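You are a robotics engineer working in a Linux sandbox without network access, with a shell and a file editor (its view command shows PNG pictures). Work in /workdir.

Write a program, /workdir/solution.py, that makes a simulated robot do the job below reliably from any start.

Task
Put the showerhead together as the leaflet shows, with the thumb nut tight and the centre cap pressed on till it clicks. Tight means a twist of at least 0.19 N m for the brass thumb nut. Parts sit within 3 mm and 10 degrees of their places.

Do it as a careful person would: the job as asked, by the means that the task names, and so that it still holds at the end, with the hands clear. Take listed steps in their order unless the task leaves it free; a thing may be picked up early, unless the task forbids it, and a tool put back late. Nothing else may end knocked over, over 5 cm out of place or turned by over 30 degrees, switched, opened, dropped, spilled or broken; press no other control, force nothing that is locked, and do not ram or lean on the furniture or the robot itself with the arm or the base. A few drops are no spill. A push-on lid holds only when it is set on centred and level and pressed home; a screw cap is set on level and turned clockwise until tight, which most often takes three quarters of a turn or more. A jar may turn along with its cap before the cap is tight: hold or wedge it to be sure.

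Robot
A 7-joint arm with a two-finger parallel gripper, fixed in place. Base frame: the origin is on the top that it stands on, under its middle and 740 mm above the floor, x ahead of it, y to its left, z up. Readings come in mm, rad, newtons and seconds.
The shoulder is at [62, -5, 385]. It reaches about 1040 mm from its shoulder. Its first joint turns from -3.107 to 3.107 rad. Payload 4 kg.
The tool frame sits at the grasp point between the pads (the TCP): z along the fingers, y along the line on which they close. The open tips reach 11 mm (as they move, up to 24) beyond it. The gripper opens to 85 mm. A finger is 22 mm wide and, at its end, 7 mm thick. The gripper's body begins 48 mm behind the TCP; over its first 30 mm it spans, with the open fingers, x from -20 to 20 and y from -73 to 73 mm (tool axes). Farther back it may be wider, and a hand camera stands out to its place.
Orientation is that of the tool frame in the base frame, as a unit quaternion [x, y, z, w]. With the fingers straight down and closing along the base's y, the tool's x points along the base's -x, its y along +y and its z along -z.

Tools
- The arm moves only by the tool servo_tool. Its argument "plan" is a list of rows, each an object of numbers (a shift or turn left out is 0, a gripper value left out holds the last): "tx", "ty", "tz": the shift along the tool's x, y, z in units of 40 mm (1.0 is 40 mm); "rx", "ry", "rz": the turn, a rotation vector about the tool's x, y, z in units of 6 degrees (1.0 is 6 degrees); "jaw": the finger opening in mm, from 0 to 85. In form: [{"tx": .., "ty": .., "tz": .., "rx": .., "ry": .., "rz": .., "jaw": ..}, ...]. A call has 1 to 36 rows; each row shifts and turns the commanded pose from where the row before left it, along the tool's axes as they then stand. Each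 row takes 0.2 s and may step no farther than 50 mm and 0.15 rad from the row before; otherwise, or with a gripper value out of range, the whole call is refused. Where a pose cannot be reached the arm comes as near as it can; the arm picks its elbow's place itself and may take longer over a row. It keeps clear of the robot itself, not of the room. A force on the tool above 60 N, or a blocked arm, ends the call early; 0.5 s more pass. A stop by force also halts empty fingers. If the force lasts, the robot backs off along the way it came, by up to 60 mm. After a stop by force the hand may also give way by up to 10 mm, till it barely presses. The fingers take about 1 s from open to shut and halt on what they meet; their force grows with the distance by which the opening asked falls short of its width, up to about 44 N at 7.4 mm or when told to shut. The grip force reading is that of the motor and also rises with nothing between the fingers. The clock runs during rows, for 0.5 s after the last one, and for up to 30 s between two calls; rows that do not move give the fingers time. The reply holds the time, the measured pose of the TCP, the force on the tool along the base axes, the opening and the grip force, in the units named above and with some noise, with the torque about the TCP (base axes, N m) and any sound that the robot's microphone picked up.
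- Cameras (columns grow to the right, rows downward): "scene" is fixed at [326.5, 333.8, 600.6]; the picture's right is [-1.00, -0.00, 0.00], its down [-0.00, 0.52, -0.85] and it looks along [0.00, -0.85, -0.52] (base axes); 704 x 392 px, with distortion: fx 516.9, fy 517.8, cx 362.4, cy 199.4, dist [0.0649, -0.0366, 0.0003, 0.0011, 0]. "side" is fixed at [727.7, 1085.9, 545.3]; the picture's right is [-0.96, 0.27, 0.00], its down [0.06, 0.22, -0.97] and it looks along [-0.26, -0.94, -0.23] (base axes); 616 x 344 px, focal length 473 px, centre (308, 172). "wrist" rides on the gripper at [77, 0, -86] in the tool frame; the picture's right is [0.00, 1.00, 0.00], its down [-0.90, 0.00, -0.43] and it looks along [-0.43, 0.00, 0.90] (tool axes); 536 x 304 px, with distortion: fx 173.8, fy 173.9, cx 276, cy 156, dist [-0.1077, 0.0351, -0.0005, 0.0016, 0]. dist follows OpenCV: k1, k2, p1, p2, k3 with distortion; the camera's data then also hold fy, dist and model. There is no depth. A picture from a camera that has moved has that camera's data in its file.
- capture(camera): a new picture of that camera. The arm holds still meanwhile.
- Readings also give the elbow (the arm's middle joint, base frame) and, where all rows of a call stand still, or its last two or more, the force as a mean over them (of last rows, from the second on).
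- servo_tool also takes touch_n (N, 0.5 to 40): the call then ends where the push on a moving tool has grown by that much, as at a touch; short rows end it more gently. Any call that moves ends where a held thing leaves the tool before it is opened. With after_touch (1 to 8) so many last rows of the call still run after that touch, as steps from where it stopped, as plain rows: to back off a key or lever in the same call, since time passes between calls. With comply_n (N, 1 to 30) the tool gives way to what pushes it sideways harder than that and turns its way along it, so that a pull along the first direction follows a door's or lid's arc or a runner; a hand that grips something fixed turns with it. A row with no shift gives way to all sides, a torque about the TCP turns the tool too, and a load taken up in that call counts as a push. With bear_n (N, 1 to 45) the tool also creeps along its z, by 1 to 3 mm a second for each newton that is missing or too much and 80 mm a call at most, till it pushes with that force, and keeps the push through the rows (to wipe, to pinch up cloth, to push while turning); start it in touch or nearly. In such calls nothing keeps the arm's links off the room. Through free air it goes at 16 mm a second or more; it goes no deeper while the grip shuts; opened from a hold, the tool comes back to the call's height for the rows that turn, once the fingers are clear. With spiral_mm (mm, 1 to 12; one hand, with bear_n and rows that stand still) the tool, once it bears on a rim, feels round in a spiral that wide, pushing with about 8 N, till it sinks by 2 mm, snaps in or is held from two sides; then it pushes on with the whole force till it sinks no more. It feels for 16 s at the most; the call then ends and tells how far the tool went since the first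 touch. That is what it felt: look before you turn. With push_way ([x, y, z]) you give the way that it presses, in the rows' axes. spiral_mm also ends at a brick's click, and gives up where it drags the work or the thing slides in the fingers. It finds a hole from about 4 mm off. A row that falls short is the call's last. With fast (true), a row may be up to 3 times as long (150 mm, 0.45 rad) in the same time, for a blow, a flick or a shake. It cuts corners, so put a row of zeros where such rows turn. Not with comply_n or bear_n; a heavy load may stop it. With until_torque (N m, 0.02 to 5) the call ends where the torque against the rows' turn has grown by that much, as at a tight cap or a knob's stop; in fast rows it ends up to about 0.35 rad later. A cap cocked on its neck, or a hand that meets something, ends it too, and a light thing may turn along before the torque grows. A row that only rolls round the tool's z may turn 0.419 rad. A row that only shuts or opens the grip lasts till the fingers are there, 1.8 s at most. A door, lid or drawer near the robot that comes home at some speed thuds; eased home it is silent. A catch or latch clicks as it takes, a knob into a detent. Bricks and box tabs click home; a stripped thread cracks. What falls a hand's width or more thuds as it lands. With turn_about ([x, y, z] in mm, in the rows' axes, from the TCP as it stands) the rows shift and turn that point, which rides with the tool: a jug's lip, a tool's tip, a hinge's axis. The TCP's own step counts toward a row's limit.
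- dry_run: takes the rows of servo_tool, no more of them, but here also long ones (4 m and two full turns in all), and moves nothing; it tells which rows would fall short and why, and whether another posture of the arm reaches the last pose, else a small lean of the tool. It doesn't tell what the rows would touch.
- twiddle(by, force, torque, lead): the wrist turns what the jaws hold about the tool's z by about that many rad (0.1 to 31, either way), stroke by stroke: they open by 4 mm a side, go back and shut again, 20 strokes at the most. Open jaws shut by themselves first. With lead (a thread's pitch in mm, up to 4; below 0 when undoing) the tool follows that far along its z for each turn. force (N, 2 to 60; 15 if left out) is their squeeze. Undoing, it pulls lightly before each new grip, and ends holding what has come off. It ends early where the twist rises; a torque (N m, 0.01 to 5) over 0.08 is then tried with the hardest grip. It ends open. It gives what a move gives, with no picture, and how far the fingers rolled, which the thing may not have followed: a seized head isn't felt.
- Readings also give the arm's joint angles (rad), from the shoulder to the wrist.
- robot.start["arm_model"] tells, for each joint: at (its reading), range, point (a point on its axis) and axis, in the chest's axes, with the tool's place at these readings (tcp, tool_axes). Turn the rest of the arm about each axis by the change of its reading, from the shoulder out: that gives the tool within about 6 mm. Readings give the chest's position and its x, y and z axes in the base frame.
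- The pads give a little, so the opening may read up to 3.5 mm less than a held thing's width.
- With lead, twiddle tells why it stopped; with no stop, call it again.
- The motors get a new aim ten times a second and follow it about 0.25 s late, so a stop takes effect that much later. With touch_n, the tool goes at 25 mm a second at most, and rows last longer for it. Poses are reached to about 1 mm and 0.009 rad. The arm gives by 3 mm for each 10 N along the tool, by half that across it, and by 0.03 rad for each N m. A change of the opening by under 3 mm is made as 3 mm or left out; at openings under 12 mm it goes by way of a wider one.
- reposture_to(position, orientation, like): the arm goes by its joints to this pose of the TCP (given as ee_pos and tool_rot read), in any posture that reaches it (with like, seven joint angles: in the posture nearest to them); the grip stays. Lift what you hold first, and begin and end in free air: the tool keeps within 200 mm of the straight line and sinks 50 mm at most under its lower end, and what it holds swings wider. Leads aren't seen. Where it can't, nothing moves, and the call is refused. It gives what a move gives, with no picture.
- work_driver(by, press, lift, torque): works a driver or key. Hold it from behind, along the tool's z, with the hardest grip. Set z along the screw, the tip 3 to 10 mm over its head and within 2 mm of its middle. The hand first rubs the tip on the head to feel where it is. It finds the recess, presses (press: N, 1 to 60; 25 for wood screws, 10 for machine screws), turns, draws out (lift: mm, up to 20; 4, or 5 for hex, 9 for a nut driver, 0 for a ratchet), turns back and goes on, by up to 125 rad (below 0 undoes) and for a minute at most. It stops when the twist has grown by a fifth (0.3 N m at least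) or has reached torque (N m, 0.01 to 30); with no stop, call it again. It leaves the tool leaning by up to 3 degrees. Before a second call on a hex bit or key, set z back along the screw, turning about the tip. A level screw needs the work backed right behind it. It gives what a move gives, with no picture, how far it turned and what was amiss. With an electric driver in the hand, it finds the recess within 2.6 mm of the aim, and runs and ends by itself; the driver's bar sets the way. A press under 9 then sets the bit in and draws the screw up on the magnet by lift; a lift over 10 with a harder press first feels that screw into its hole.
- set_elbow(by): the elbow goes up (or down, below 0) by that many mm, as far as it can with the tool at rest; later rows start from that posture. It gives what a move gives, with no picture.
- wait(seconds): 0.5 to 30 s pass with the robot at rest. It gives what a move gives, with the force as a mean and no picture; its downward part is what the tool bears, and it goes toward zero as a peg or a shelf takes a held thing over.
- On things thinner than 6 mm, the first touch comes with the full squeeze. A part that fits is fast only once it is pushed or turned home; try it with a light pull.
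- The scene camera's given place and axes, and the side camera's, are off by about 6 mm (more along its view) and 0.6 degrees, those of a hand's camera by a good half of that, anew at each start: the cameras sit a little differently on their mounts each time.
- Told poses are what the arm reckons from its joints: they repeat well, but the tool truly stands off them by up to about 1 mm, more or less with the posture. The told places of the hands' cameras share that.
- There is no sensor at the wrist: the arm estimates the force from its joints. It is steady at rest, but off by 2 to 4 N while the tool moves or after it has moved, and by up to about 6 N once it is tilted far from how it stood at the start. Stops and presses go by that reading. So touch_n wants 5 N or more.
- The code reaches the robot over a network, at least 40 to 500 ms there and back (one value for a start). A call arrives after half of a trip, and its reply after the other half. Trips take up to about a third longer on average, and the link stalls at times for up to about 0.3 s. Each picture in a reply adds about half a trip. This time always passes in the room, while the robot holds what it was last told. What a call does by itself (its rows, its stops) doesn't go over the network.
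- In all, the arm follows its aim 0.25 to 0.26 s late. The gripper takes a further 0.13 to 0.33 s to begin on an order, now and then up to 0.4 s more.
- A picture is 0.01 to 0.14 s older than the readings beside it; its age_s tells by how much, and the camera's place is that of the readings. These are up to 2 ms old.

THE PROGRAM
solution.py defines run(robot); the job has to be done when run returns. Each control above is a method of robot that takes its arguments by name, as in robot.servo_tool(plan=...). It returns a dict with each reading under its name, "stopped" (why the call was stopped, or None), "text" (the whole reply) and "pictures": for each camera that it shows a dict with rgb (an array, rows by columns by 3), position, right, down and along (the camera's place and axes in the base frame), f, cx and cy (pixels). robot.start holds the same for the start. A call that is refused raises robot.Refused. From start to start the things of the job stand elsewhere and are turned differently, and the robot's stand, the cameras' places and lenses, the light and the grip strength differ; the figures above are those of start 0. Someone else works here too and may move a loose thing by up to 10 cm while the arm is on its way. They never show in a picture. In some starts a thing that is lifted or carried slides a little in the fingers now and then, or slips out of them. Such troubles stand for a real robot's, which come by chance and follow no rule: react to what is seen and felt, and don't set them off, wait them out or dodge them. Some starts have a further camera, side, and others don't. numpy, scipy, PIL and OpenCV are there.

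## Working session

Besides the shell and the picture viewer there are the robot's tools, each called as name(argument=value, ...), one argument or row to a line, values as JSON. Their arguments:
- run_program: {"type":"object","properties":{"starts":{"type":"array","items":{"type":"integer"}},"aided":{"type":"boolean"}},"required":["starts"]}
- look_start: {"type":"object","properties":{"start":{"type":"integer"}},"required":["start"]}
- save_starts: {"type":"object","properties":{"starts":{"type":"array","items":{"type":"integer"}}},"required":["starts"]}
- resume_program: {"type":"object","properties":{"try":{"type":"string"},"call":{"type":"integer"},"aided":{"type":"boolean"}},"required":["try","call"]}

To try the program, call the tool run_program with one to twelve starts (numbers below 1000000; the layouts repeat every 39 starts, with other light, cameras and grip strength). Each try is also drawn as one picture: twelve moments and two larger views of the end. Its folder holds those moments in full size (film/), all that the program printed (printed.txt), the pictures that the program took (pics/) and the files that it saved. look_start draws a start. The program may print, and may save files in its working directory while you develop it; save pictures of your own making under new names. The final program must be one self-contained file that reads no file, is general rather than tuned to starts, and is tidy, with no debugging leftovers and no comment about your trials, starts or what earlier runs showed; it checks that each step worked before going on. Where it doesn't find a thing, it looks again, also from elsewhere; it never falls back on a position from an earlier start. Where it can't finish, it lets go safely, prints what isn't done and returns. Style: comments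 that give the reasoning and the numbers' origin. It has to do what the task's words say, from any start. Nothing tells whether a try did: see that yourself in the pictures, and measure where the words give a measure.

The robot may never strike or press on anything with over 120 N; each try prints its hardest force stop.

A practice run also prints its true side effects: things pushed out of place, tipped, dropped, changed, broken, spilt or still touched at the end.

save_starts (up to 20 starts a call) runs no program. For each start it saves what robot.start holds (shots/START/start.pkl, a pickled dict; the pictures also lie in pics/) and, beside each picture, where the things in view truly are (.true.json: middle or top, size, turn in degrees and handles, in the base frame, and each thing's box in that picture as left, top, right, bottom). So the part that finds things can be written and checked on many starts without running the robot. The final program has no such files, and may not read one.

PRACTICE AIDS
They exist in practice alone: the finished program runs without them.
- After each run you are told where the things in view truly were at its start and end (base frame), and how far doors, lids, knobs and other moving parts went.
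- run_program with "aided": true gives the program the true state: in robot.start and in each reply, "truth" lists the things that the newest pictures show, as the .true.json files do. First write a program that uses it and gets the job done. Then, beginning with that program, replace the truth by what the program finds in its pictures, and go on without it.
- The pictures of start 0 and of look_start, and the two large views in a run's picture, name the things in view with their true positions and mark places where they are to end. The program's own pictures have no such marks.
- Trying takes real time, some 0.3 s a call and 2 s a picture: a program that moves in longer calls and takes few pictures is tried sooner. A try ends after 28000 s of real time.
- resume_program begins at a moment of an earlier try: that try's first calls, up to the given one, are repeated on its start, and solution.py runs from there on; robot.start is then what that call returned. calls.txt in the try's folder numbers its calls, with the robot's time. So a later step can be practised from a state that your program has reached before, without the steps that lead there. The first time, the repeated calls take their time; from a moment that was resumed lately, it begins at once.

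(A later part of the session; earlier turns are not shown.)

```bash
cd /workdir && ls && ls src dev runs && wc -l src/*.py && cat src/p1_view.py src/p2_find.py
```

```text
dev
pics
runs
shots
solution.py
src
start0
dev:
a.png
b.png
b.sh
ba.py
base.py
bodies.pkl
col.py
dbg.py
e1.py
e2.py
e3.py
e4.py
e5.py
e6.py
e7.py
f.sh
l.sh
lay.py
leaf.png
lib.py
m.py
m0.png
m12.png
m18.png
m6.png
mA.png
mounts.pkl
sh.py
t1.py
t2.py
t3.py
t4.py
t5.py
t6.py
t7.py
t8.py
trace.py
vis.py
x.py

runs:
003_start4
004_start4
005_start4
006_start0
006_start12
006_start13
006_start35
006_start4
006_start9
007_start4
008_start4
009_start4
010_start4
011_start4
012_start4
013_start4
014_start4
015_start4
016_start4
017_start4
018_start4
019_start4
020_start0
020_start13
020_start14
020_start9

src:
p1_view.py
p2_find.py
p3_fit.py
p3b_models.py
p4_arm.py
p5_plan.py
p6_job.py
  103 src/p1_view.py
  140 src/p2_find.py
  105 src/p3_fit.py
   98 src/p3b_models.py
  149 src/p4_arm.py
   98 src/p5_plan.py
  281 src/p6_job.py
  974 total
import math
from collections import namedtuple

import cv2
import numpy as np
from scipy.optimize import least_squares
from scipy.spatial.transform import Rotation

UP = np.array([0.0, 0.0, 1.0])
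rad = math.radians


class Trouble(Exception):
    """A step that cannot be done."""


class Miss(Trouble):
    """An attempt that failed and may be made again."""


def heading(angle):
    return np.array([math.cos(angle), math.sin(angle), 0.0])


def turn(vector):
    return Rotation.from_rotvec(vector).as_matrix()


def wrap(angle, period=2 * math.pi):
    return (angle + period / 2) % period - period / 2


def at_height(point, z):
    return np.array([point[0], point[1], z], float)


def tip_reach(opening):
    """How far the finger tips stand beyond the TCP: they swing on 57 mm links, 11 mm when open, 24 when shut."""
    return math.sqrt(57.1 ** 2 - (opening / 2 - 5.4) ** 2) - 32.7


def box_corners(xs, ys, zs):
    return np.array([[x, y, z] for x in xs for y in ys for z in zs], float)


class View:
    """A picture with its camera; for the wrist camera also the tool's pose and the pixels that the hand hides."""

    def __init__(self, picture, tool=None, opening=85.0):
        self.rgb = np.asarray(picture["rgb"], np.float32)
        self.focal = np.array([picture["f"], picture.get("fy", picture["f"])], float)
        self.centre = np.array([picture["cx"], picture["cy"]], float)
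        self.dist = np.array(picture.get("dist", np.zeros(5)), float)
        self.told_position = np.array(picture["position"], float)
        u, _, vt = np.linalg.svd(np.array([picture["right"], picture["down"], picture["along"]], float).T)
        self.told_axes = u @ vt
        self.tool, self.opening = tool, opening
        self.remount(np.zeros(6))
        self.free = np.ones(self.rgb.shape[:2], np.float32)
        self.tint = None

    def remount(self, mount):
        """Correct the told camera by a shift (mm) and a turn (rad), both in the camera's own axes."""
        self.position = self.told_position + self.told_axes @ mount[:3]
        self.axes = self.told_axes @ turn(mount[3:])

    def project(self, points):
        c = (np.asarray(points, float) - self.position) @ self.axes
        depth = np.maximum(c[..., 2], 1e-3)
        x, y = c[..., 0] / depth, c[..., 1] / depth
        k1, k2, p1, p2, k3 = self.dist
        r2 = x * x + y * y
        # The lens polynomial folds back outside the picture, so it is frozen there.
        q = np.minimum(r2, 4.0 if self.tool else 1.0)
        gain = 1 + q * (k1 + q * (k2 + q * k3))
        x, y = np.clip(x, -5, 5), np.clip(y, -5, 5)
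        xd = x * gain + 2 * p1 * x * y + p2 * (q + 2 * x * x)
        yd = y * gain + p1 * (q + 2 * y * y) + 2 * p2 * x * y
        return np.stack([xd, yd], -1) * self.focal + self.centre

    def mask_hand(self):
        """Mark what pads, links and palm cover, from boxes a little larger than they are."""
        origin, axes = self.tool
        half, tip = self.opening / 2, tip_reach(self.opening)
        boxes = [box_corners((-38, 38), (-42, 42), (-90, -62))]
        for side in (-1, 1):
            boxes.append(box_corners((-12, 12), (side * (half - 0.7), side * (half + 9)), (tip - 40, tip + 1)))
            boxes.append(box_corners((-15, 15), (side * (half + 5), side * (half + 18)), (tip - 40, tip - 18)))
            boxes.append(np.vstack([box_corners((-21, 21), (side * (half + 1), side * (half + 32)), (tip - 38,)),
                                    box_corners((-21, 21), (side * 4, side * 75), (-75,))]))
        for box in boxes:
            outline = cv2.convexHull(self.project(origin + box @ axes.T).astype(np.float32))
            cv2.fillConvexPoly(self.free, np.round(outline).astype(np.int32), 0.0)

    @staticmethod
    def sample(image, pixels):
        pixels = np.asarray(pixels, np.float32)
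        grid = pixels.reshape(-1, 1, 2) if pixels.ndim == 2 else pixels
        values = cv2.remap(image, grid[..., 0], grid[..., 1], cv2.INTER_LINEAR, borderValue=0)
        return values.reshape(pixels.shape[:-1] + image.shape[2:])

    def shows(self, pixels):
        return self.sample(self.free, pixels) > 0.99


# Sizes in mm, measured in close pictures and by touch. rest: height of the foot where the part is laid out. depth: how
# far above its foot the finger tips end. seat: height of its foot in the finished showerhead. feel: the opening at
# which both tips, astride the post, come down on its top.
Part = namedtuple("Part", "name colour radius height rest depth seat feel")
LIMITER = Part("flow limiter", "green", 6.3, 19.0, 0.0, 7.0, 31.0, 0.0)
SEAL = Part("seal", "black", 29.0, 8.0, 16.0, 2.0, 35.0, 47.0)
ROTOR = Part("rotor", "orange", 21.3, 10.0, 0.0, 2.0, 50.3, 24.0)
CHAMBER = Part("spray chamber", "white", 28.8, 21.0, 0.0, 8.0, 43.0, 30.0)
MAT = Part("nozzle mat", "blue", 28.7, 4.0, 20.0, 0.5, 64.0, 18.0)
PLATE = Part("face plate", "chrome", 28.9, 4.0, 20.0, 0.5, 68.0, 18.0)
NUT = Part("thumb nut", "brass", 12.2, 10.0, 0.0, 2.5, 72.0, 13.0)
CAP = Part("centre cap", "white", 11.8, 13.0, 0.0, 3.0, 83.2, 0.0)
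PARTS = (LIMITER, SEAL, ROTOR, CHAMBER, MAT, PLATE, NUT, CAP)

ARM_AXIS = np.array([60.0, 0.0, 0.0])


def log_colour(rgb):
    """Redness, blueness and lightness as logarithms: a colour cast or a dimmer lamp only adds a constant."""
    logs = np.log(rgb + 4)
    return np.stack([logs[..., 0] - logs[..., 1], logs[..., 2] - logs[..., 1], np.log(rgb.mean(-1) + 4)], -1)


def table_tint(view):
    """Redness and blueness of the table: the warmest of the colours that cover much of the picture."""
    colour = log_colour(cv2.blur(view.rgb, (5, 5)))[view.free > 0]
    colour = colour[colour[:, 2] > 3.8]
    counts, reds, blues = np.histogram2d(colour[:, 0], colour[:, 1], 60, [(-0.15, 0.45), (-0.65, -0.05)])
    counts = cv2.GaussianBlur(counts, (0, 0), 1.5)
    i, j = np.nonzero((counts == cv2.dilate(counts, np.ones((5, 5)))) & (counts > 0.12 * counts.max()))
    best = np.argmax(reds[i] - blues[j])
    return np.array([reds[i[best]], blues[j[best]]]) + 0.005


def ramp(value, low, high):
    return np.clip((value - low) / (high - low), 0, 1).astype(np.float32)


def colour_classes(view):
    """For each material, how much each pixel looks like it (0 to 1), judged against the table's colour."""
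    colour = log_colour(cv2.GaussianBlur(view.rgb, (0, 0), 0.6))
    red, blue = colour[..., 0] - view.tint[0], colour[..., 1] - view.tint[1]
    table = ramp(np.hypot(red, blue), 0.13, 0.07) * view.free
    # The table's own lightness nearby, so that shadows and dark corners of the lens drop out.
    weight = cv2.blur(table, (61, 61)) + 1e-3
    mean = (colour[..., 2] * table).sum() / max(table.sum(), 1.0)
    light = colour[..., 2] - (cv2.blur(colour[..., 2] * table, (61, 61)) + 1e-3 * mean) / weight
    groove = cv2.morphologyEx(colour[..., 2], cv2.MORPH_BLACKHAT, np.ones((15, 15)))
    neutral = ramp(blue - red, 0.12, 0.22) * ramp(blue - red, 0.7, 0.55)
    classes = {
        "table": table * ramp(light, -0.7, -0.45),
        "green": ramp(red, -0.25, -0.5) * ramp(blue, 0.15, 0.0),
        "orange": ramp(red, 0.14, 0.26),
        "brass": ramp(blue, -0.28, -0.42) * ramp(red, 0.38, 0.28) * ramp(red, -0.15, 0.0),
        "blue": ramp(blue - red, 0.5, 0.7) * ramp(light, -1.0, -0.7),
        "white": neutral * ramp(light, -0.1, 0.1),
        "chrome": ramp(blue - red, 0.0, 0.16) * ramp(blue - red, 0.7, 0.55) * ramp(light, -0.9, -0.5),
        "black": ramp(light, -0.4, -0.7) * ramp(groove, 0.12, 0.28) * ramp(red, 0.1, 0.04),
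        "slate": ramp(blue - red, 0.1, 0.25) * ramp(light, -0.5, -0.8),
        "oak": ramp(red, 0.05, 0.11) * ramp(red, 0.38, 0.28) * ramp(blue, -0.4, -0.28) * ramp(light, -1.5, -1.2),
    }
    classes["ground"] = np.minimum(classes["table"] + classes["oak"], 1)
    return {name: image * view.free for name, image in classes.items()}


class Plan:
    """A picture laid out on a level plane, as a map with square cells."""

    def __init__(self, view, middle, half, z, cell):
        steps = np.arange(-half, half + 0.01, cell)
        x, y = np.meshgrid(middle[0] + steps, middle[1] + steps)
        self.points = np.stack([x, y, np.full_like(x, z)], -1)
        self.pixels = view.project(self.points)
        self.view, self.cell = view, cell
        self.seen = view.sample(view.free, self.pixels)

    def of(self, name):
        return self.view.sample(self.view.classes[name], self.pixels)

    def mean(self, image, kernel):
        """Mean over the seen cells under a kernel; it fades where under half of them are seen."""
        kernel = (kernel / kernel.sum()).astype(np.float32)
        total = cv2.filter2D(image, -1, kernel, borderType=cv2.BORDER_CONSTANT)
        return total / np.maximum(cv2.filter2D(self.seen, -1, kernel, borderType=cv2.BORDER_CONSTANT), 0.55)

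    def offsets(self, half):
        steps = np.arange(-int(half / self.cell) - 1, int(half / self.cell) + 2) * self.cell
        return np.meshgrid(steps, steps)

    def ring(self, image, inner, outer):
        distance = np.hypot(*self.offsets(outer))
        return self.mean(image, (distance >= inner) & (distance <= outer))

    def peaks(self, score, least, apart, most=4):
        score, found = score.copy(), []
        while len(found) < most and score.max() >= least:
            index = np.unravel_index(np.argmax(score), score.shape)
            found.append((float(score[index]), self.points[index].copy(), index))
            score[np.linalg.norm(self.points - self.points[index], axis=-1) < apart] = 0
        return found


def spot_part(view, part, middle, half, foot=None):
    """Places (score, point) that look like the part, best first: its colour inside, table or rack around it.

    The surround is what tells a part from its picture on the leaflet, the nut from the post and the cap from the
    chamber."""
    foot = part.rest if foot is None else foot
    plan = Plan(view, middle, half, foot + 0.7 * part.height, 1.5 if half < 300 else 2.5)
    own, ground, r = plan.of(part.colour), plan.of("ground"), part.radius
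    if part is SEAL:
        inside = plan.ring(own, r - 4, r) * (1 - plan.ring(own, 0, r - 10)) * plan.ring(ground, 0, r - 10)
    elif part is PLATE:
        rim, hub, windows = plan.ring(own, r - 4, r), plan.ring(own, 7, 14), plan.ring(own, 17, 23)
        inside = np.minimum(rim, hub) * ramp(windows, 0.95, 0.65)
    else:
        inside = plan.ring(own, 0.3 * r, 0.9 * r)
    around = ramp(plan.ring(ground, r + 5, r + 14), 0.25, 0.7) * (1 - plan.ring(own, r + 4, r + 10))
    return [(score, point) for score, point, _ in plan.peaks(inside * around, 0.25, 2 * r)]


def spot_body(view, middle, half):
    """Places (score, head's axis, handle's heading) of the body: a slate cradle, a bright handle, a brass post."""
    plan = Plan(view, middle, half, 12.0, 5.0)
    slate, table = plan.of("slate"), plan.of("table")
    x, y = plan.offsets(230)
    # The post is judged at its own height, since a slanting view shifts it far from the cradle.
    post = Plan(view, middle, half, 60.0, 5.0)
    head = ramp(post.ring(post.of("brass"), 0, 25), 0.0, 0.08) * (1 - plan.ring(table, 0, 30))
    best, best_yaw = np.zeros_like(slate), np.zeros_like(slate)
    for yaw in np.radians(np.arange(0, 360, 5)):
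        along, across = x * math.cos(yaw) + y * math.sin(yaw), np.abs(y * math.cos(yaw) - x * math.sin(yaw))
        flanks = (along > 45) & (along < 185) & (across > 12) & (across < 38)
        outside = np.maximum(np.abs(along - 73) - 117, across - 39)
        score = plan.mean(slate, flanks) * plan.mean(table, (outside > 8) & (outside < 30)) * head
        best_yaw[score > best] = yaw
        best = np.maximum(best, score)
    return [(score, point, float(best_yaw[index])) for score, point, index in plan.peaks(best, 0.15, 100)]
```

```bash
cd /workdir && cat src/p3_fit.py src/p3b_models.py src/p4_arm.py
```

```text
# An outline in a thing's own frame: points, the way along it, the way out of the thing, and a mix of red, green and
# blue that is higher inside than outside.
Outline = namedtuple("Outline", "points along outward mix")
LIGHT = np.array([1.0, 1.0, 1.0]) / 3
YELLOW = np.array([0.5, 0.5, -1.0])


def circle(centre, radius, mix, count=48, hole=False):
    angles = (np.arange(count) + 0.5) * 2 * math.pi / count
    out = np.stack([np.cos(angles), np.sin(angles), np.zeros(count)], -1)
    return Outline(np.asarray(centre, float) + radius * out, np.cross(UP, out), -out if hole else out, mix)


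def line(start, end, outward, mix, count):
    start, end = np.asarray(start, float), np.asarray(end, float)
    along = (end - start) / np.linalg.norm(end - start)
    return Outline(np.linspace(start, end, count), np.tile(along, (count, 1)), np.tile(outward, (count, 1)), mix)


def only(outline, keep):
    return Outline(outline.points[keep], outline.along[keep], outline.outward[keep], outline.mix)


def flanks(radius, low, high, eye, mix, count):
    """The two lines at which an upright cylinder on the axis is seen edge-on."""
    distance = math.hypot(eye[0], eye[1])
    if distance < 3 * radius:
        return []
    ways = [heading(math.atan2(eye[1], eye[0]) + side * math.acos(radius / distance)) for side in (-1, 1)]
    return [line(radius * way + low * UP, radius * way + high * UP, way, mix, count) for way in ways]


def find_edges(view, outline, origin, axes, reach):
    """Search across the outline, up to reach pixels each way, for the steepest drop of its colour mix.

    Returns which points have one, the pixel found and the direction across the outline."""
    points = origin + outline.points @ axes.T
    pixels = view.project(points)
    along = view.project(points + 0.2 * outline.along @ axes.T) - pixels
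    across = along[:, ::-1] * [1, -1] / (np.linalg.norm(along, axis=1, keepdims=True) + 1e-9)
    out = view.project(points + 0.2 * outline.outward @ axes.T) - pixels
    across *= np.where((across * out).sum(1, keepdims=True) < 0, -1, 1)
    steps = np.arange(-reach - 2, reach + 2.01, 0.25)
    grid = pixels[:, None] + steps[None, :, None] * across[:, None]
    profile = view.sample(view.rgb, grid) @ outline.mix
    taps = np.arange(-8, 9) * 0.25
    slope = -taps * np.exp(-taps ** 2 / (2 * 0.7 ** 2))
    drop = cv2.filter2D(profile, -1, (slope / slope[:8].sum())[None])[:, 8:-8]
    peak = np.argmax(drop * (1 - 0.4 * (steps[8:-8] / reach) ** 2), axis=1)
    rows = np.arange(len(peak))
    # Climb from the weighted peak to the plain one, so that the weighting does not hold the outline back.
    for _ in range(3):
        near = np.clip(peak[:, None] + [-1, 0, 1], 0, drop.shape[1] - 1)
        peak = near[rows, np.argmax(drop[rows[:, None], near], axis=1)]
    inner = np.clip(peak, 1, drop.shape[1] - 2)
    before, top, after = (drop[rows, inner + k] for k in (-1, 0, 1))
    offset = steps[8 + inner] + 0.125 * (before - after) / np.minimum(before - 2 * top + after, -1e-6)
    found = pixels + offset[:, None] * across
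    # 3 grey levels is above the grain of the cameras.
    good = (peak == inner) & (top > 3) & (top > 0.25 * np.percentile(top, 75))
    visible = view.shows(pixels - 2 * across) & view.shows(pixels + 2 * across)
    return visible, visible & good & view.shows(found), found, across


Fit = namedtuple("Fit", "values share error")


def fit_outlines(views, outlines_for, place, start, spread, reaches):
    """Move a model until its outlines lie on the edges in the views.

    place(values) gives the model's origin and axes; outlines_for(eye) gives its outlines as seen from there.
    spread says how far each value may stray from its start. Returns the values, the share of the outlines' visible
    points that lie within 0.7 pixels of an edge, and their typical miss in pixels."""
    start, spread = np.array(start, float), np.array(spread, float)
    values, share, error = start.copy(), 0.0, 9.0
    for reach in reaches:
        origin, axes = place(values)
        matches, visible_count = [], 0
        for view in views:
            parts = []
            for outline in outlines_for((view.position - origin) @ axes):
                if len(outline.points):
                    visible, good, found, across = find_edges(view, outline, origin, axes, reach)
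                    visible_count += visible.sum()
                    parts.append((outline.points[good], found[good], across[good]))
            if parts:
                matches.append((view, *map(np.vstack, zip(*parts))))
        count = sum(len(match[1]) for match in matches)
        if count < 8:
            return Fit(values, 0.0, 9.0)

        def misses(scaled):
            origin, axes = place(start + scaled * spread)
            return np.concatenate([((view.project(origin + points @ axes.T) - found) * across).sum(1)
                                   for view, points, found, across in matches] + [0.3 * scaled])

        solution = least_squares(misses, (values - start) / spread, loss="cauchy", f_scale=max(0.3, reach / 5),
                                 max_nfev=25)
        values = start + solution.x * spread
        place(values)
        miss = np.abs(solution.fun[:count])
        share, error = float((miss < 0.7).sum() / visible_count), float(np.median(miss))
    return Fit(values, share, error)


# The body in its own frame (origin on the table under the post, x along the handle), from a fit to many pictures.
SOCKET = np.array([15.7, 0.0, 39.0])
POST_TOP = 88.0
Body = namedtuple("Body", "origin yaw")


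def behind_body(points, eye, stack):
    """Which points are hidden by head, post, handle, clamp, or the parts stacked on the head up to that height."""
    rays = points[:, None] + np.linspace(0.01, 0.7, 70)[None, :, None] * (eye - points[:, None])
    x, y, z = rays[..., 0], np.abs(rays[..., 1]), rays[..., 2]
    r, risen = np.hypot(x, y), z - points[:, None, 2]
    solid = (((r < 37) & (z < 38) & (risen > 1)) | ((r < 27) & (z < 42) & (risen > 4)) | ((r < 31) & (z < stack))
             | ((r < 8.2) & (z < 54)) | ((r < 7) & (z < 74)) | ((r < 4.5) & (z < 90))
             | ((x > 20) & (x < 235) & (y < 15) & (z < 38) & (risen > 1))
             | ((x > 125) & (x < 165) & (y < 23) & (z < 42)))
    return solid.any(1)


def cradle_outlines(eye, stack=0.0):
    """The cradle's plate, 235 x 79.4 x 6 mm. Where the eye sees a side of it, the outline is that side's foot."""
    outlines = []
    for start, end, out, count in (((-42, 39.7), (187, 39.7), (0, 1), 50), ((-42, -39.7), (187, -39.7), (0, -1), 50),
                                   ((-44.7, -37), (-44.7, 37), (-1, 0), 20), ((190.4, -37), (190.4, 37), (1, 0), 14)):
        z = 0.0 if (eye[:2] - start) @ out > 0 else 6.1
        outlines.append(line((*start, z), (*end, z), (*out, 0), -LIGHT, count))
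    return [only(outline, ~behind_body(outline.points, eye, stack)) for outline in outlines]


def body_outlines(eye, stack=0.0):
    """The cradle, its four screws, the limiter's socket and the post."""
    rounds = [circle((x, y, 9.6), 3.9, LIGHT, 12) for x in (-36, 180) for y in (-30.9, 30.9)]
    rounds.append(circle(SOCKET, 6.6, -LIGHT, 32))
    outlines = [only(outline, ~behind_body(outline.points, eye, stack)) for outline in rounds]
    if not stack:
        outlines += flanks(7.8, 42, 50, eye, YELLOW, 8)
        tip, distance = circle((0, 0, POST_TOP), 3.0, YELLOW, 24), math.hypot(eye[0], eye[1])
        outlines.append(only(tip, (tip.outward[:, :2] @ eye[:2] < -0.3 * distance) & (distance > 30)))
    return outlines + cradle_outlines(eye, stack)


def upright(values):
    return np.array([values[0], values[1], 0.0]), turn(UP * values[2])


# For each colour, the mix that sets it off best from table, rack and cradle.
MIXES = {"green": np.array([-1.0, 1.0, 0.0]), "orange": np.array([1.0, -1.0, 0.0]), "brass": YELLOW,
         "blue": np.array([-1.0, 0.0, 1.0]), "white": np.array([-0.4, 0.0, 1.0]), "black": -LIGHT,
         "chrome": np.array([-0.5, 0.0, 1.0])}


def part_outlines(part, eye):
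    """A part's outline around its foot's middle: the top rim where no side is seen, else the foot's rim; its bore."""
    mix, count = MIXES[part.colour], int(24 + 2 * part.radius)

    def wall(radius, hole):
        top, foot = (circle((0, 0, z), radius, mix, count, hole) for z in (part.height, 0))
        faces_eye = ((eye - top.points) * top.outward).sum(1) > 0
        return [only(top, ~faces_eye), only(foot, faces_eye)]

    outlines = wall(part.radius, False) + flanks(part.radius, 2, part.height - 2, eye, mix, int(part.height / 3))
    if part is SEAL:
        outlines += wall(25.0, True)
    elif part is PLATE:
        outlines = outlines[:1] + [only(circle((0, 0, part.height), part.radius, mix, count),
                                        ((eye - circle((0, 0, 0), part.radius, mix, count).points)
                                         * circle((0, 0, 0), part.radius, mix, count).outward).sum(1) > 0)]
    elif part is CHAMBER:
        outlines.append(circle((0, 0, part.height), 6.5, LIGHT, 24, True))
    elif part is LIMITER:
        outlines.append(circle((0, 0, part.height), 2.0, LIGHT, 8, True))
    return outlines


def fit_part(views, part, foot, spread, reaches=(5, 3, 2)):
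    """The middle of a level part's foot."""
    return fit_outlines(views, lambda eye: part_outlines(part, eye), lambda values: (values, np.eye(3)),
                        foot, spread, reaches)


def quarter_heading(view, part, foot, axes=np.eye(3)):
    """Heading (mod 90 degrees) of the mat's four nozzle groups or the plate's four windows, and how clear it is.

    They face the flats of the square hole. Their heading is the phase of the fourth harmonic on a ring."""
    angles = np.radians(np.arange(0, 360, 2.0))
    ways = np.stack([np.cos(angles), np.sin(angles), 0 * angles], -1)
    radii, z = (np.arange(17.0, 25.1), 7.0) if part is MAT else (np.arange(18.0, 23.1), 3.0)
    pixels = view.project(foot + (radii[:, None, None] * ways + z * UP) @ axes.T)
    values = view.sample(view.rgb, pixels) @ (-LIGHT if part is MAT else -MIXES["chrome"])
    seen = view.shows(pixels).all(0)
    if seen.sum() < 60:
        return 0.0, 0.0
    waves = [f(k * angles[seen]) for k in (4, 1) for f in (np.cos, np.sin)] + [np.ones(seen.sum())]
    profile = values.mean(0)[seen]
    weights = np.linalg.lstsq(np.array(waves).T, profile, rcond=None)[0]
    rest = profile - np.array(waves[2:]).T @ weights[2:]
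    return math.atan2(weights[1], weights[0]) / 4, math.hypot(*weights[:2]) / (math.sqrt(2) * rest.std() + 1e-6)


# A hand pose: the TCP, the heading of the camera's side of the hand, and how far the fingers lean towards it.
# The lean turns about the line on which the fingers close, so the pads stay upright and a held part level.
Pose = namedtuple("Pose", "point yaw lean")
CAMERA = np.array([77.0, 0.0, -86.0])
SHOULDER = np.array([60.0, 0.0, 385.0])
STILL = [{"tx": 0.0}]


def tool_axes(yaw, lean):
    return turn(UP * yaw) @ np.diag([1.0, -1.0, -1.0]) @ turn([0.0, lean, 0.0])


def azimuth(point):
    return math.atan2(point[1] - ARM_AXIS[1], point[0] - ARM_AXIS[0])


def raised(pose, by):
    return pose._replace(point=pose.point + by * UP)


def wrist_of(pose):
    return pose.point - 310 * (math.sin(pose.lean) * heading(pose.yaw) - math.cos(pose.lean) * UP)


def wrist_turn(pose):
    """About what the last joint reads at this pose: 0 with the camera on the far side of the hand."""
    return wrap(pose.yaw - azimuth(wrist_of(pose)))


def reachable(pose):
    """The wrist can be 243 to 735 mm from the shoulder and turn 175 degrees each way; near those ends it is clumsy."""
    return 275 < np.linalg.norm(wrist_of(pose) - SHOULDER) < 718 and abs(wrist_turn(pose)) < rad(140)


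class Arm:
    """Moves the hand between poses and keeps track of the commanded pose, from which all rows count."""

    def __init__(self, robot):
        self.robot = robot
        self.mount = np.zeros(6)
        self.read(robot.start)
        self.take_aim()

    def read(self, reply):
        self.reply = reply
        self.point = np.array(reply["ee_pos"], float)
        self.axes = Rotation.from_quat(reply["tool_rot"]).as_matrix()
        self.opening = float(reply["gripper_width"])
        self.force = np.array(reply.get("mean force", reply["wrist_force"]), float)
        yaw = math.atan2(self.axes[0, 1], -self.axes[1, 1])
        self.pose = Pose(self.point, yaw, math.asin(self.axes[:, 2] @ heading(yaw)))
        return reply

    def take_aim(self, pose=None):
        """Note where the arm is commanded to be. After a stop that is where it stands."""
        self.aim = pose or self.pose
        self.aim_axes = tool_axes(pose.yaw, pose.lean) if pose else self.axes

    def rows(self, goal, step):
        """Rows in a straight line to the goal. The yaw goes the way round that keeps the last joint off its ends."""
        start, joint = self.aim, self.reply["joint angles"][6]
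        swing = wrap(azimuth(wrist_of(goal)) - azimuth(wrist_of(start)))
        spin = wrap(joint + goal.yaw - start.yaw - swing) - joint + swing
        angle = math.hypot(spin, goal.lean - start.lean)
        count = max(1, math.ceil(max(np.linalg.norm(goal.point - start.point) / step, angle / 0.13)))
        rows, point, axes = [], start.point, self.aim_axes
        for share in np.arange(1, count + 1) / count:
            next_point = start.point + share * (goal.point - start.point)
            next_axes = tool_axes(start.yaw + share * spin, start.lean + share * (goal.lean - start.lean))
            shift = axes.T @ (next_point - point) / 40
            twist = Rotation.from_matrix(axes.T @ next_axes).as_rotvec() / rad(6)
            rows.append(dict(zip(("tx", "ty", "tz", "rx", "ry", "rz"), map(float, [*shift, *twist]))))
            point, axes = next_point, next_axes
        return rows

    def servo(self, rows, **options):
        """Run the rows; True if they ran to their end."""
        for first in range(0, len(rows), 36):
            self.read(self.robot.servo_tool(plan=rows[first:first + 36], **options))
            if self.reply["stopped"]:
                self.take_aim()
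                return False
        return True

    def go(self, goal, step=40.0, jaw=None, **options):
        rows = self.rows(goal, step)
        if jaw is not None:
            rows[0]["jaw"] = float(jaw)
        if not self.servo(rows, **options):
            return False
        self.take_aim(goal)
        return True

    def shift(self, by, step=40.0, **options):
        return self.go(self.aim._replace(point=self.aim.point + by), step, **options)

    def move(self, goal, step=40.0, jaw=None):
        """A move through free air. If it ends far from its aim, the aim was lost track of, and it is made again."""
        for _ in range(3):
            if not self.go(goal, step, jaw):
                raise Miss(f"the arm was stopped ({self.reply['stopped']})")
            askew = Rotation.from_matrix(self.axes.T @ self.aim_axes).magnitude()
            if np.linalg.norm(self.point - goal.point) < 3.5 and askew < 0.025:
                return
            self.servo(STILL * 2)
            self.take_aim()
        raise Miss("the arm does not reach its pose")

    def travel(self, goal, z, jaw=None):
        """Up to height z if lower, across to above the goal, and to the goal."""
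        if self.point[2] < z - 5:
            self.move(raised(self.aim, z - self.aim.point[2]))
        if goal.point[2] < z - 5:
            self.move(raised(goal, z - goal.point[2]), jaw=jaw)
        self.move(goal, jaw=jaw)

    def sink(self, z, push=8.0, step=5.0):
        """Straight down until the TCP is at height z (True) or the push has grown by so many newtons (False)."""
        return self.shift((z - self.aim.point[2]) * UP, step, touch_n=push)

    def roll(self, angle, step=0.4, **options):
        """Turn about the tool's axis, clockwise from above."""
        count = math.ceil(abs(angle) / step)
        if not self.servo([{"rz": angle / count / rad(6)}] * count, **options):
            return False
        self.aim = self.aim._replace(yaw=self.aim.yaw - angle)
        self.aim_axes = self.aim_axes @ turn(UP * angle)
        return True

    def set_jaw(self, opening):
        self.servo([{"jaw": float(opening)}] + STILL * 2)

    def heard(self, *sounds):
        return any(sound in self.reply["text"] for sound in sounds)

    def look(self, camera="wrist"):
        picture = self.robot.capture(camera=camera)["pictures"][camera]
        return self.view_of(picture, camera)

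    def view_of(self, picture, camera):
        view = View(picture, (self.point, self.axes) if camera == "wrist" else None, self.opening)
        if view.tool:
            view.remount(self.mount)
            view.mask_hand()
        view.tint = table_tint(view)
        view.classes = colour_classes(view)
        return view
```

```bash
cd /workdir && cat src/p5_plan.py src/p6_job.py
```

```text
# TCP heights. At HIGH the hand clears everything on the table (the leaflet is 237 mm tall); at LOW it clears the body
# and, over any place in front of the leaflet, the leaflet too.
HIGH, LOW = 290.0, 150.0
LEANS = np.radians([0, 4, -4, 8, -8, 12, -12, 16, -16, 20, -20, 24, -24, 28, 32, 36, 40])
YAWS = np.radians(np.arange(0, 360, 5))
SEAL_GRIP, SEAL_FREE = 38.0, 24.0

# A part in the hand: its foot in the tool's frame, the hand's lean, the opening read, and how the part's square hole
# stands to the hand's yaw.
Hold = namedtuple("Hold", "part foot lean width quarter")


def viewpoint(target, z):
    """A pose at height z with the target 15 degrees off the tool's axis in the picture, well clear of the fingers."""
    yaw = azimuth(target)
    for lean in LEANS:
        camera = tool_axes(yaw, lean) @ CAMERA
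        ahead = camera @ heading(yaw) + (z + camera[2]) * math.tan(lean - rad(15))
        pose = Pose(at_height(target - ahead * heading(yaw), z), yaw, lean)
        if reachable(pose):
            return pose
    return None


def tips_at(point, yaw, lean, opening):
    """The pose that puts the point midway between the finger tips."""
    return Pose(point - tip_reach(opening) * tool_axes(yaw, lean)[:, 2], yaw, lean)


def grip_pose(part, foot, yaw, lean):
    """A leaning finger ends in a slanting edge, 22 mm long. Its low corner has to clear the table, so a part that lies
    there is taken nearer to that corner."""
    slope, half = abs(math.tan(lean)), 11 * math.cos(lean)
    lowest = 0.8 - foot[2]
    span = float(np.clip((part.depth - lowest) / max(slope, 1e-6), 5.0, half))
    depth = max(part.depth, lowest + span * slope)
    tips = foot + math.copysign(half - span, lean) * heading(yaw) + (depth + (half - span) * slope) * UP
    return tips_at(tips, yaw, lean, SEAL_GRIP if part is SEAL else 2 * part.radius)


def hand_points(opening):
    """Points on the outside of finger tips, links, camera and the box opposite to it, in the tool's frame."""
    half, tip = opening / 2, tip_reach(opening)
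    return np.vstack([box_corners((-13, 0, 13), (-half - 10, -half - 4, half + 4, half + 10), (tip - 3, tip - 14)),
                      box_corners((-16, 0, 16), (-half - 20, half + 20), (tip - 24,)),
                      box_corners((-22, 0, 22), (-half - 34, half + 34), (tip - 45,)),
                      box_corners((60, 80, 100), (-22, 0, 22), (-66,)),
                      box_corners((-60,), (-25, 0, 25), (-60,))])


def clear_ground(view, part, foot):
    """The pixels that show table, rack or the part itself."""
    rims = np.vstack([circle(foot + z * UP, part.radius + 2, LIGHT).points for z in (0.0, part.height)])
    outline = cv2.convexHull(np.round(view.project(rims)).astype(np.int32))
    return cv2.fillConvexPoly(view.classes["ground"].copy(), outline, 1.0)


def crowding(views, grounds, pose, opening):
    """How many of the hand's points may be inside something: a point is free if some view shows ground behind it."""
    points = pose.point + hand_points(opening) @ tool_axes(pose.yaw, pose.lean).T
    free = np.max([view.sample(ground, view.project(points)) for view, ground in zip(views, grounds)], axis=0)
    return float((1 - free).sum())


def choose_grip(part, foot, opening, views, tried):
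    """The grip that is least crowded, then least leaning, then easiest on the wrist, and unlike those that failed."""
    options, grounds = [], [clear_ground(view, part, foot) for view in views]
    for yaw in YAWS:
        for lean in LEANS:
            pose = grip_pose(part, foot, yaw, lean)
            if reachable(pose) and reachable(raised(pose, 60)):
                cost = crowding(views, grounds, pose, opening) + abs(lean) / rad(4) + abs(wrist_turn(pose)) / rad(60)
                cost += sum(8 * max(math.cos(2 * (yaw - old)), 0) for old in tried)
                options.append((cost, pose))
                break
    if not options:
        raise Trouble(f"the {part.name} is out of reach")
    return min(options, key=lambda option: option[0])[1]


def carrying(hold, foot, yaw):
    """The pose that brings the held part's foot to this point."""
    return Pose(foot - tool_axes(yaw, hold.lean) @ hold.foot, yaw, hold.lean)


def grip_opening(part):
    """The seal gives way to any grip from outside, but holds on to fingers spread inside it. 7 mm under the width is
    the full squeeze."""
    return SEAL_GRIP if part is SEAL else 0.0 if part is LIMITER else 2 * part.radius - 7


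def table_places(views):
    """Places within reach, some 250 mm apart, where a picture shows bare table."""
    places = np.array([ARM_AXIS + reach * heading(angle) for reach, step in ((380, 36), (640, 24))
                       for angle in np.radians(np.arange(-120, 121, step))])
    return places[np.max([view.sample(view.classes["table"], view.project(places)) for view in views], axis=0) > 0.5]


# Poses for measuring the camera's mount: turn from the azimuth (degrees), distance back from the post and height (mm).
CALIBRATION = ((0, 60, 130), (-90, 60, 130), (-90, 0, 130), (0, 0, 130), (90, 0, 130), (90, 60, 130))
THREAD_START, THREAD_PITCH = 79.1, 1.25


class Job:
    def __init__(self, robot):
        self.arm = Arm(robot)
        self.cameras = [name for name in robot.start["pictures"] if name != "wrist"]
        self.overviews = [self.arm.view_of(picture, name) for name, picture in robot.start["pictures"].items()]
        self.origin, self.yaw = None, None
        self.hold = None

    # ---- Finding things

    def look_at(self, target, z):
        pose = viewpoint(target, z)
        if pose is None:
            return None
        self.arm.travel(pose, z, jaw=85)
        return self.arm.look()

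    def guesses(self, spot):
        """Places worth a look, as spot(view) finds them: in the pictures at hand, in new ones, then from elsewhere."""
        def best_of(views):
            places = []
            for found in sorted((found for view in views for found in spot(view)), key=lambda found: -found[0]):
                if all(np.linalg.norm(found[1] - place) > 70 for place in places):
                    places.append(found[1])
            return places[:3]

        yield from best_of(self.overviews)
        yield from best_of([self.arm.look(name) for name in self.cameras])
        for place in table_places(self.overviews):
            if self.look_at(place, HIGH):
                yield from best_of([self.arm.look(name) for name in self.cameras + ["wrist"]])

    def find_body(self):
        """Find the body, and on its cradle measure how the wrist camera sits on its mount."""
        for guess in self.guesses(lambda view: spot_body(view, ARM_AXIS, 950)):
            view = self.look_at(guess, HIGH)
            for _, point, yaw in spot_body(view, guess, 200) if view else []:
                fit = fit_outlines([view], cradle_outlines, upright, [*point[:2], yaw], [30, 30, 0.2], [10, 6, 3, 2])
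                if fit.share > 0.6 and self.calibrate(view, fit.values):
                    self.overviews.append(view)
                    return
        raise Trouble("the body was not found")

    def calibrate(self, first, values):
        """The cradle stands still while the hand turns over it, so a fit to all views also gives the camera's mount."""
        post, views = at_height(values, 0.0), [first]
        for degrees, back, z in CALIBRATION:
            yaw = azimuth(post) + rad(degrees)
            self.arm.move(Pose(at_height(post - back * heading(yaw), z), yaw, 0.0))
            views.append(self.arm.look())

        def place(values):
            for view in views:
                view.remount(values[3:])
            return upright(values)

        fit = fit_outlines(views, body_outlines, place, [*values, *np.zeros(6)],
                           [10, 10, 0.1, 3, 3, 4, 0.006, 0.006, 0.006], [7, 5, 3, 2, 2])
        if fit.share < 0.7:
            return False
        self.origin, self.yaw, self.arm.mount = at_height(fit.values, 0.0), fit.values[2], fit.values[3:]
        return True

    def off_body(self, point):
        """How far a point is from the line that runs from the post to the handle's end."""
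        offset, along = at_height(point, 0.0) - self.origin, heading(self.yaw)
        return float(np.linalg.norm(offset - np.clip(offset @ along, 0, 235) * along))

    def spot(self, view, part, middle, half):
        return [found for found in spot_part(view, part, middle, half) if self.off_body(found[1]) > 20]

    def locate(self, part):
        """The middle of the part's foot, and the views of it."""
        for guess in self.guesses(lambda view: self.spot(view, part, ARM_AXIS, 950)):
            high = self.look_at(guess, HIGH)
            # It may have been moved by 100 mm, and the fixed cameras tell its place to about 25 mm.
            for _, point in self.spot(high, part, guess, 150)[:2] if high else []:
                low = self.look_at(point, LOW)
                for _, place in self.spot(low, part, point, 130)[:2] if low else []:
                    fit = max((fit_part([low], part, at_height(place, z), [10, 10, 0.01]) for z in {0.0, part.rest}),
                              key=lambda fit: fit.share)
                    if fit.share > 0.6:
                        return fit.values, [high, low]
        raise Trouble(f"the {part.name} was not found")

    # ---- Taking a part

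    def pick(self, part, tried):
        arm = self.arm
        foot, views = self.locate(part)
        opening = SEAL_FREE if part is SEAL else 2 * part.radius + 13
        pose = choose_grip(part, foot, opening, views, tried)
        offset = self.limiter_offset(pose) if part is LIMITER else 0.0
        arm.travel(raised(pose, 45), LOW, jaw=opening)
        views.append(arm.look())
        fit = fit_part(views[-1:], part, foot, [5, 5, 0.01])
        if fit.share < 0.5 or np.linalg.norm(fit.values - foot) > 4:
            raise Miss(f"the {part.name} is no longer where it was")
        foot = (foot + fit.values) / 2
        quarter = quarter_heading(views[-1], part, foot)[0] - pose.yaw if part in (MAT, PLATE) else 0.0
        pose = grip_pose(part, foot + offset * heading(pose.yaw), pose.yaw, pose.lean)
        tried.append(pose.yaw)
        arm.move(raised(pose, part.height + 8), step=15)
        if not arm.sink(pose.point[2]) and arm.point[2] > pose.point[2] + 2:
            raise Miss(f"the fingers met something at the {part.name}")
        if abs(arm.point[2] - pose.point[2]) > 0.5:
            arm.shift((pose.point[2] - arm.point[2]) * UP)
        held = (foot - arm.point) @ arm.axes * [1, 0, 1]
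        arm.set_jaw(grip_opening(part))
        self.hold = Hold(part, held, pose.lean, arm.opening, quarter)
        if part is not SEAL and abs(arm.opening - 2 * part.radius) > 3:
            raise Miss(f"the {part.name} is not between the fingers")
        self.see_held()
        arm.shift(20 * UP, step=8)

    def limiter_offset(self, pose):
        """The fingers are wider than the gap between post and limiter, so they take it off their middle: by so many
        mm along the hand's yaw. The hand will lean away from the post, which fixes the side."""
        return 3.5 if pose.lean <= 0 else -3.5

    def see_held(self):
        hold, arm = self.hold, self.arm
        expected = arm.point + arm.axes @ hold.foot
        fit = fit_part([arm.look()], hold.part, expected, [5, 5, 0.01])
        return (fit.values - arm.point) @ arm.axes, fit.share

    # ---- Fitting it

    def seat_of(self, part):
        return at_height(self.origin + (SOCKET[0] * heading(self.yaw) if part is LIMITER else 0.0), part.seat)

    def placing_yaw(self):
        """Of the yaws that suit the held part, the reachable one that is easiest on the wrist."""
        hold = self.hold
        if hold.part is LIMITER:
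            yaws = [self.yaw + (0.0 if hold.foot[0] < 0 else math.pi)]
            yaws = [self.yaw + (0.0 if hold.lean <= 0 else math.pi)]
        elif hold.part is SEAL:
            # The fingers stand inside the ring, to either side of the limiter.
            yaws = self.yaw + np.radians([0, 180])
        elif hold.part in (MAT, PLATE):
            yaws = self.yaw - hold.quarter + np.radians([0, 90, 180, 270])
        else:
            yaws = YAWS
        poses = [carrying(hold, self.seat_of(hold.part), yaw) for yaw in yaws]
        return min(poses, key=lambda pose: abs(wrist_turn(pose)) + 10 * (not reachable(pose))).yaw

    def bring(self):
        """Carry the held part to above its seat, with a look at it on the way."""
        arm, part = self.arm, self.hold.part
        yaw, seat = self.placing_yaw(), self.seat_of(part)
        above = at_height(seat, POST_TOP + 7)
        # Seen from the camera, the part stands out against the table 70 mm behind it: keep that off the cradle.
        stops = [above + 70 * heading(angle) for angle in YAWS[::3]]
        stop = max(stops, key=lambda point: min(self.off_body(point - 70 * heading(yaw)), 100)
                   - 0.1 * np.linalg.norm(point - arm.point) - 1000 * (not reachable(carrying(self.hold, point, yaw))))
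        pose = carrying(self.hold, stop, yaw)
        arm.travel(pose, pose.point[2])
        if abs(arm.opening - self.hold.width) > 3:
            raise Miss(f"the {part.name} slipped out")
        foot, share = self.see_held()
        if share < 0.25:
            raise Miss(f"the {part.name} is not seen in the hand")
        arm.move(carrying(self.hold, above, yaw))
        return yaw

    def foot_height(self):
        return (self.arm.point + self.arm.axes @ self.hold.foot)[2]

    def lower(self, yaw):
        """Thread the held part down the post until it rests on its seat."""
        arm, part = self.arm, self.hold.part
        seat = self.seat_of(part)
        if part is NUT:
            seat[2] = THREAD_START
        # The tips of limiter and seal come down on the head a little before these parts are home; they drop the rest.
        near = 4.5 if part in (LIMITER, SEAL) else 1.8
        pose = carrying(self.hold, seat, yaw)
        arm.sink(pose.point[2] - 6, step=4.0)
        if self.foot_height() > seat[2] + near:
            arm.servo(STILL * 10, bear_n=12.0, spiral_mm=4.0, push_way=[float(v) for v in -UP @ arm.axes])
            arm.take_aim()
        if self.foot_height() > seat[2] + 7:
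            raise Miss(f"the {part.name} does not go down to its seat")

    def release(self):
        arm, part = self.arm, self.hold.part
        if part is SEAL:
            # Closing fingers reach further, so the hand first makes room for that.
            arm.shift(1.5 * UP)
            arm.set_jaw(SEAL_FREE + 2)
        else:
            arm.set_jaw(arm.opening + 10)
        self.hold = None
        arm.shift(15 * UP, step=6)
        arm.move(raised(arm.aim, 125 - arm.aim.point[2]), step=25)

    def feel_top(self, part, push=10.0):
        """Press the part home with the finger tips; returns the height of its top."""
        arm = self.arm
        yaw = self.yaw + (0.0 if abs(wrap(self.yaw - azimuth(self.origin))) < math.pi / 2 else math.pi)
        top = self.seat_of(part) + part.height * UP + (6.5 * heading(self.yaw) if part is LIMITER else 0.0)
        pose = tips_at(top, yaw, 0.0, part.feel)
        arm.travel(raised(pose, 125 - pose.point[2]), 125, jaw=part.feel)
        arm.sink(pose.point[2] - 12, push, step=4.0)
        height = arm.point[2] - tip_reach(arm.opening)
        arm.move(raised(arm.aim, 135 - arm.aim.point[2]), step=25)
        return height

    def screw_down(self):
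        """Run the nut down its thread in strokes, with a light grip, and tighten it with the hardest."""
        arm, stroke = self.arm, rad(220)
        pose = tips_at(at_height(self.origin, NUT.seat + NUT.depth + 1.5), azimuth(self.origin) + stroke / 2, 0.0, 26.0)
        arm.travel(pose, 135, jaw=38)
        stops = 0
        for _ in range(22):
            arm.set_jaw(0 if stops else 21)
            if abs(arm.opening - 2 * NUT.radius) > 3:
                raise Miss("the thumb nut is not on the post")
            arm.shift(-1.0 * UP)
            free = arm.roll(stroke, step=0.1 if stops else 0.4, until_torque=0.3 if stops else 0.2)
            stops = 0 if free else stops + 1
            arm.set_jaw(38)
            if stops == 3:
                break
            if free:
                arm.roll(-stroke)
            arm.move(pose)
        arm.move(raised(arm.aim, 135 - arm.aim.point[2]), step=25)
        return stops == 3

    def press_cap(self):
        arm = self.arm
        arm.sink(arm.aim.point[2] - 16, push=22.0, step=2.0)
        return arm.heard("snap", "click")

    def fit(self, part):
        tried = []
        for _ in range(4):
            try:
                self.pick(part, tried)
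                self.lower(self.bring())
                if part is CAP:
                    self.press_cap()
                self.release()
                if part is NUT:
                    self.screw_down()
                top = self.feel_top(part)
                if abs(top - part.seat - part.height) > 2.2:
                    raise Trouble(f"the {part.name} is not home")
                return
            except Miss:
                self.let_go()
        raise Trouble(f"the {part.name} could not be fitted")

    def let_go(self):
        arm = self.arm
        if self.hold:
            self.release()
        arm.move(raised(arm.aim, max(LOW - arm.aim.point[2], 0.0)), step=25)


def run(robot):
    job, todo = Job(robot), list(PARTS)
    try:
        job.find_body()
        while todo:
            job.fit(todo[0])
            todo.pop(0)
        print("The showerhead is put together.")
    except Trouble as trouble:
        print(f"Stopped: {trouble}. Not fitted: {', '.join(part.name for part in todo)}.")
    job.let_go()
    job.look_at(job.origin, LOW)
```

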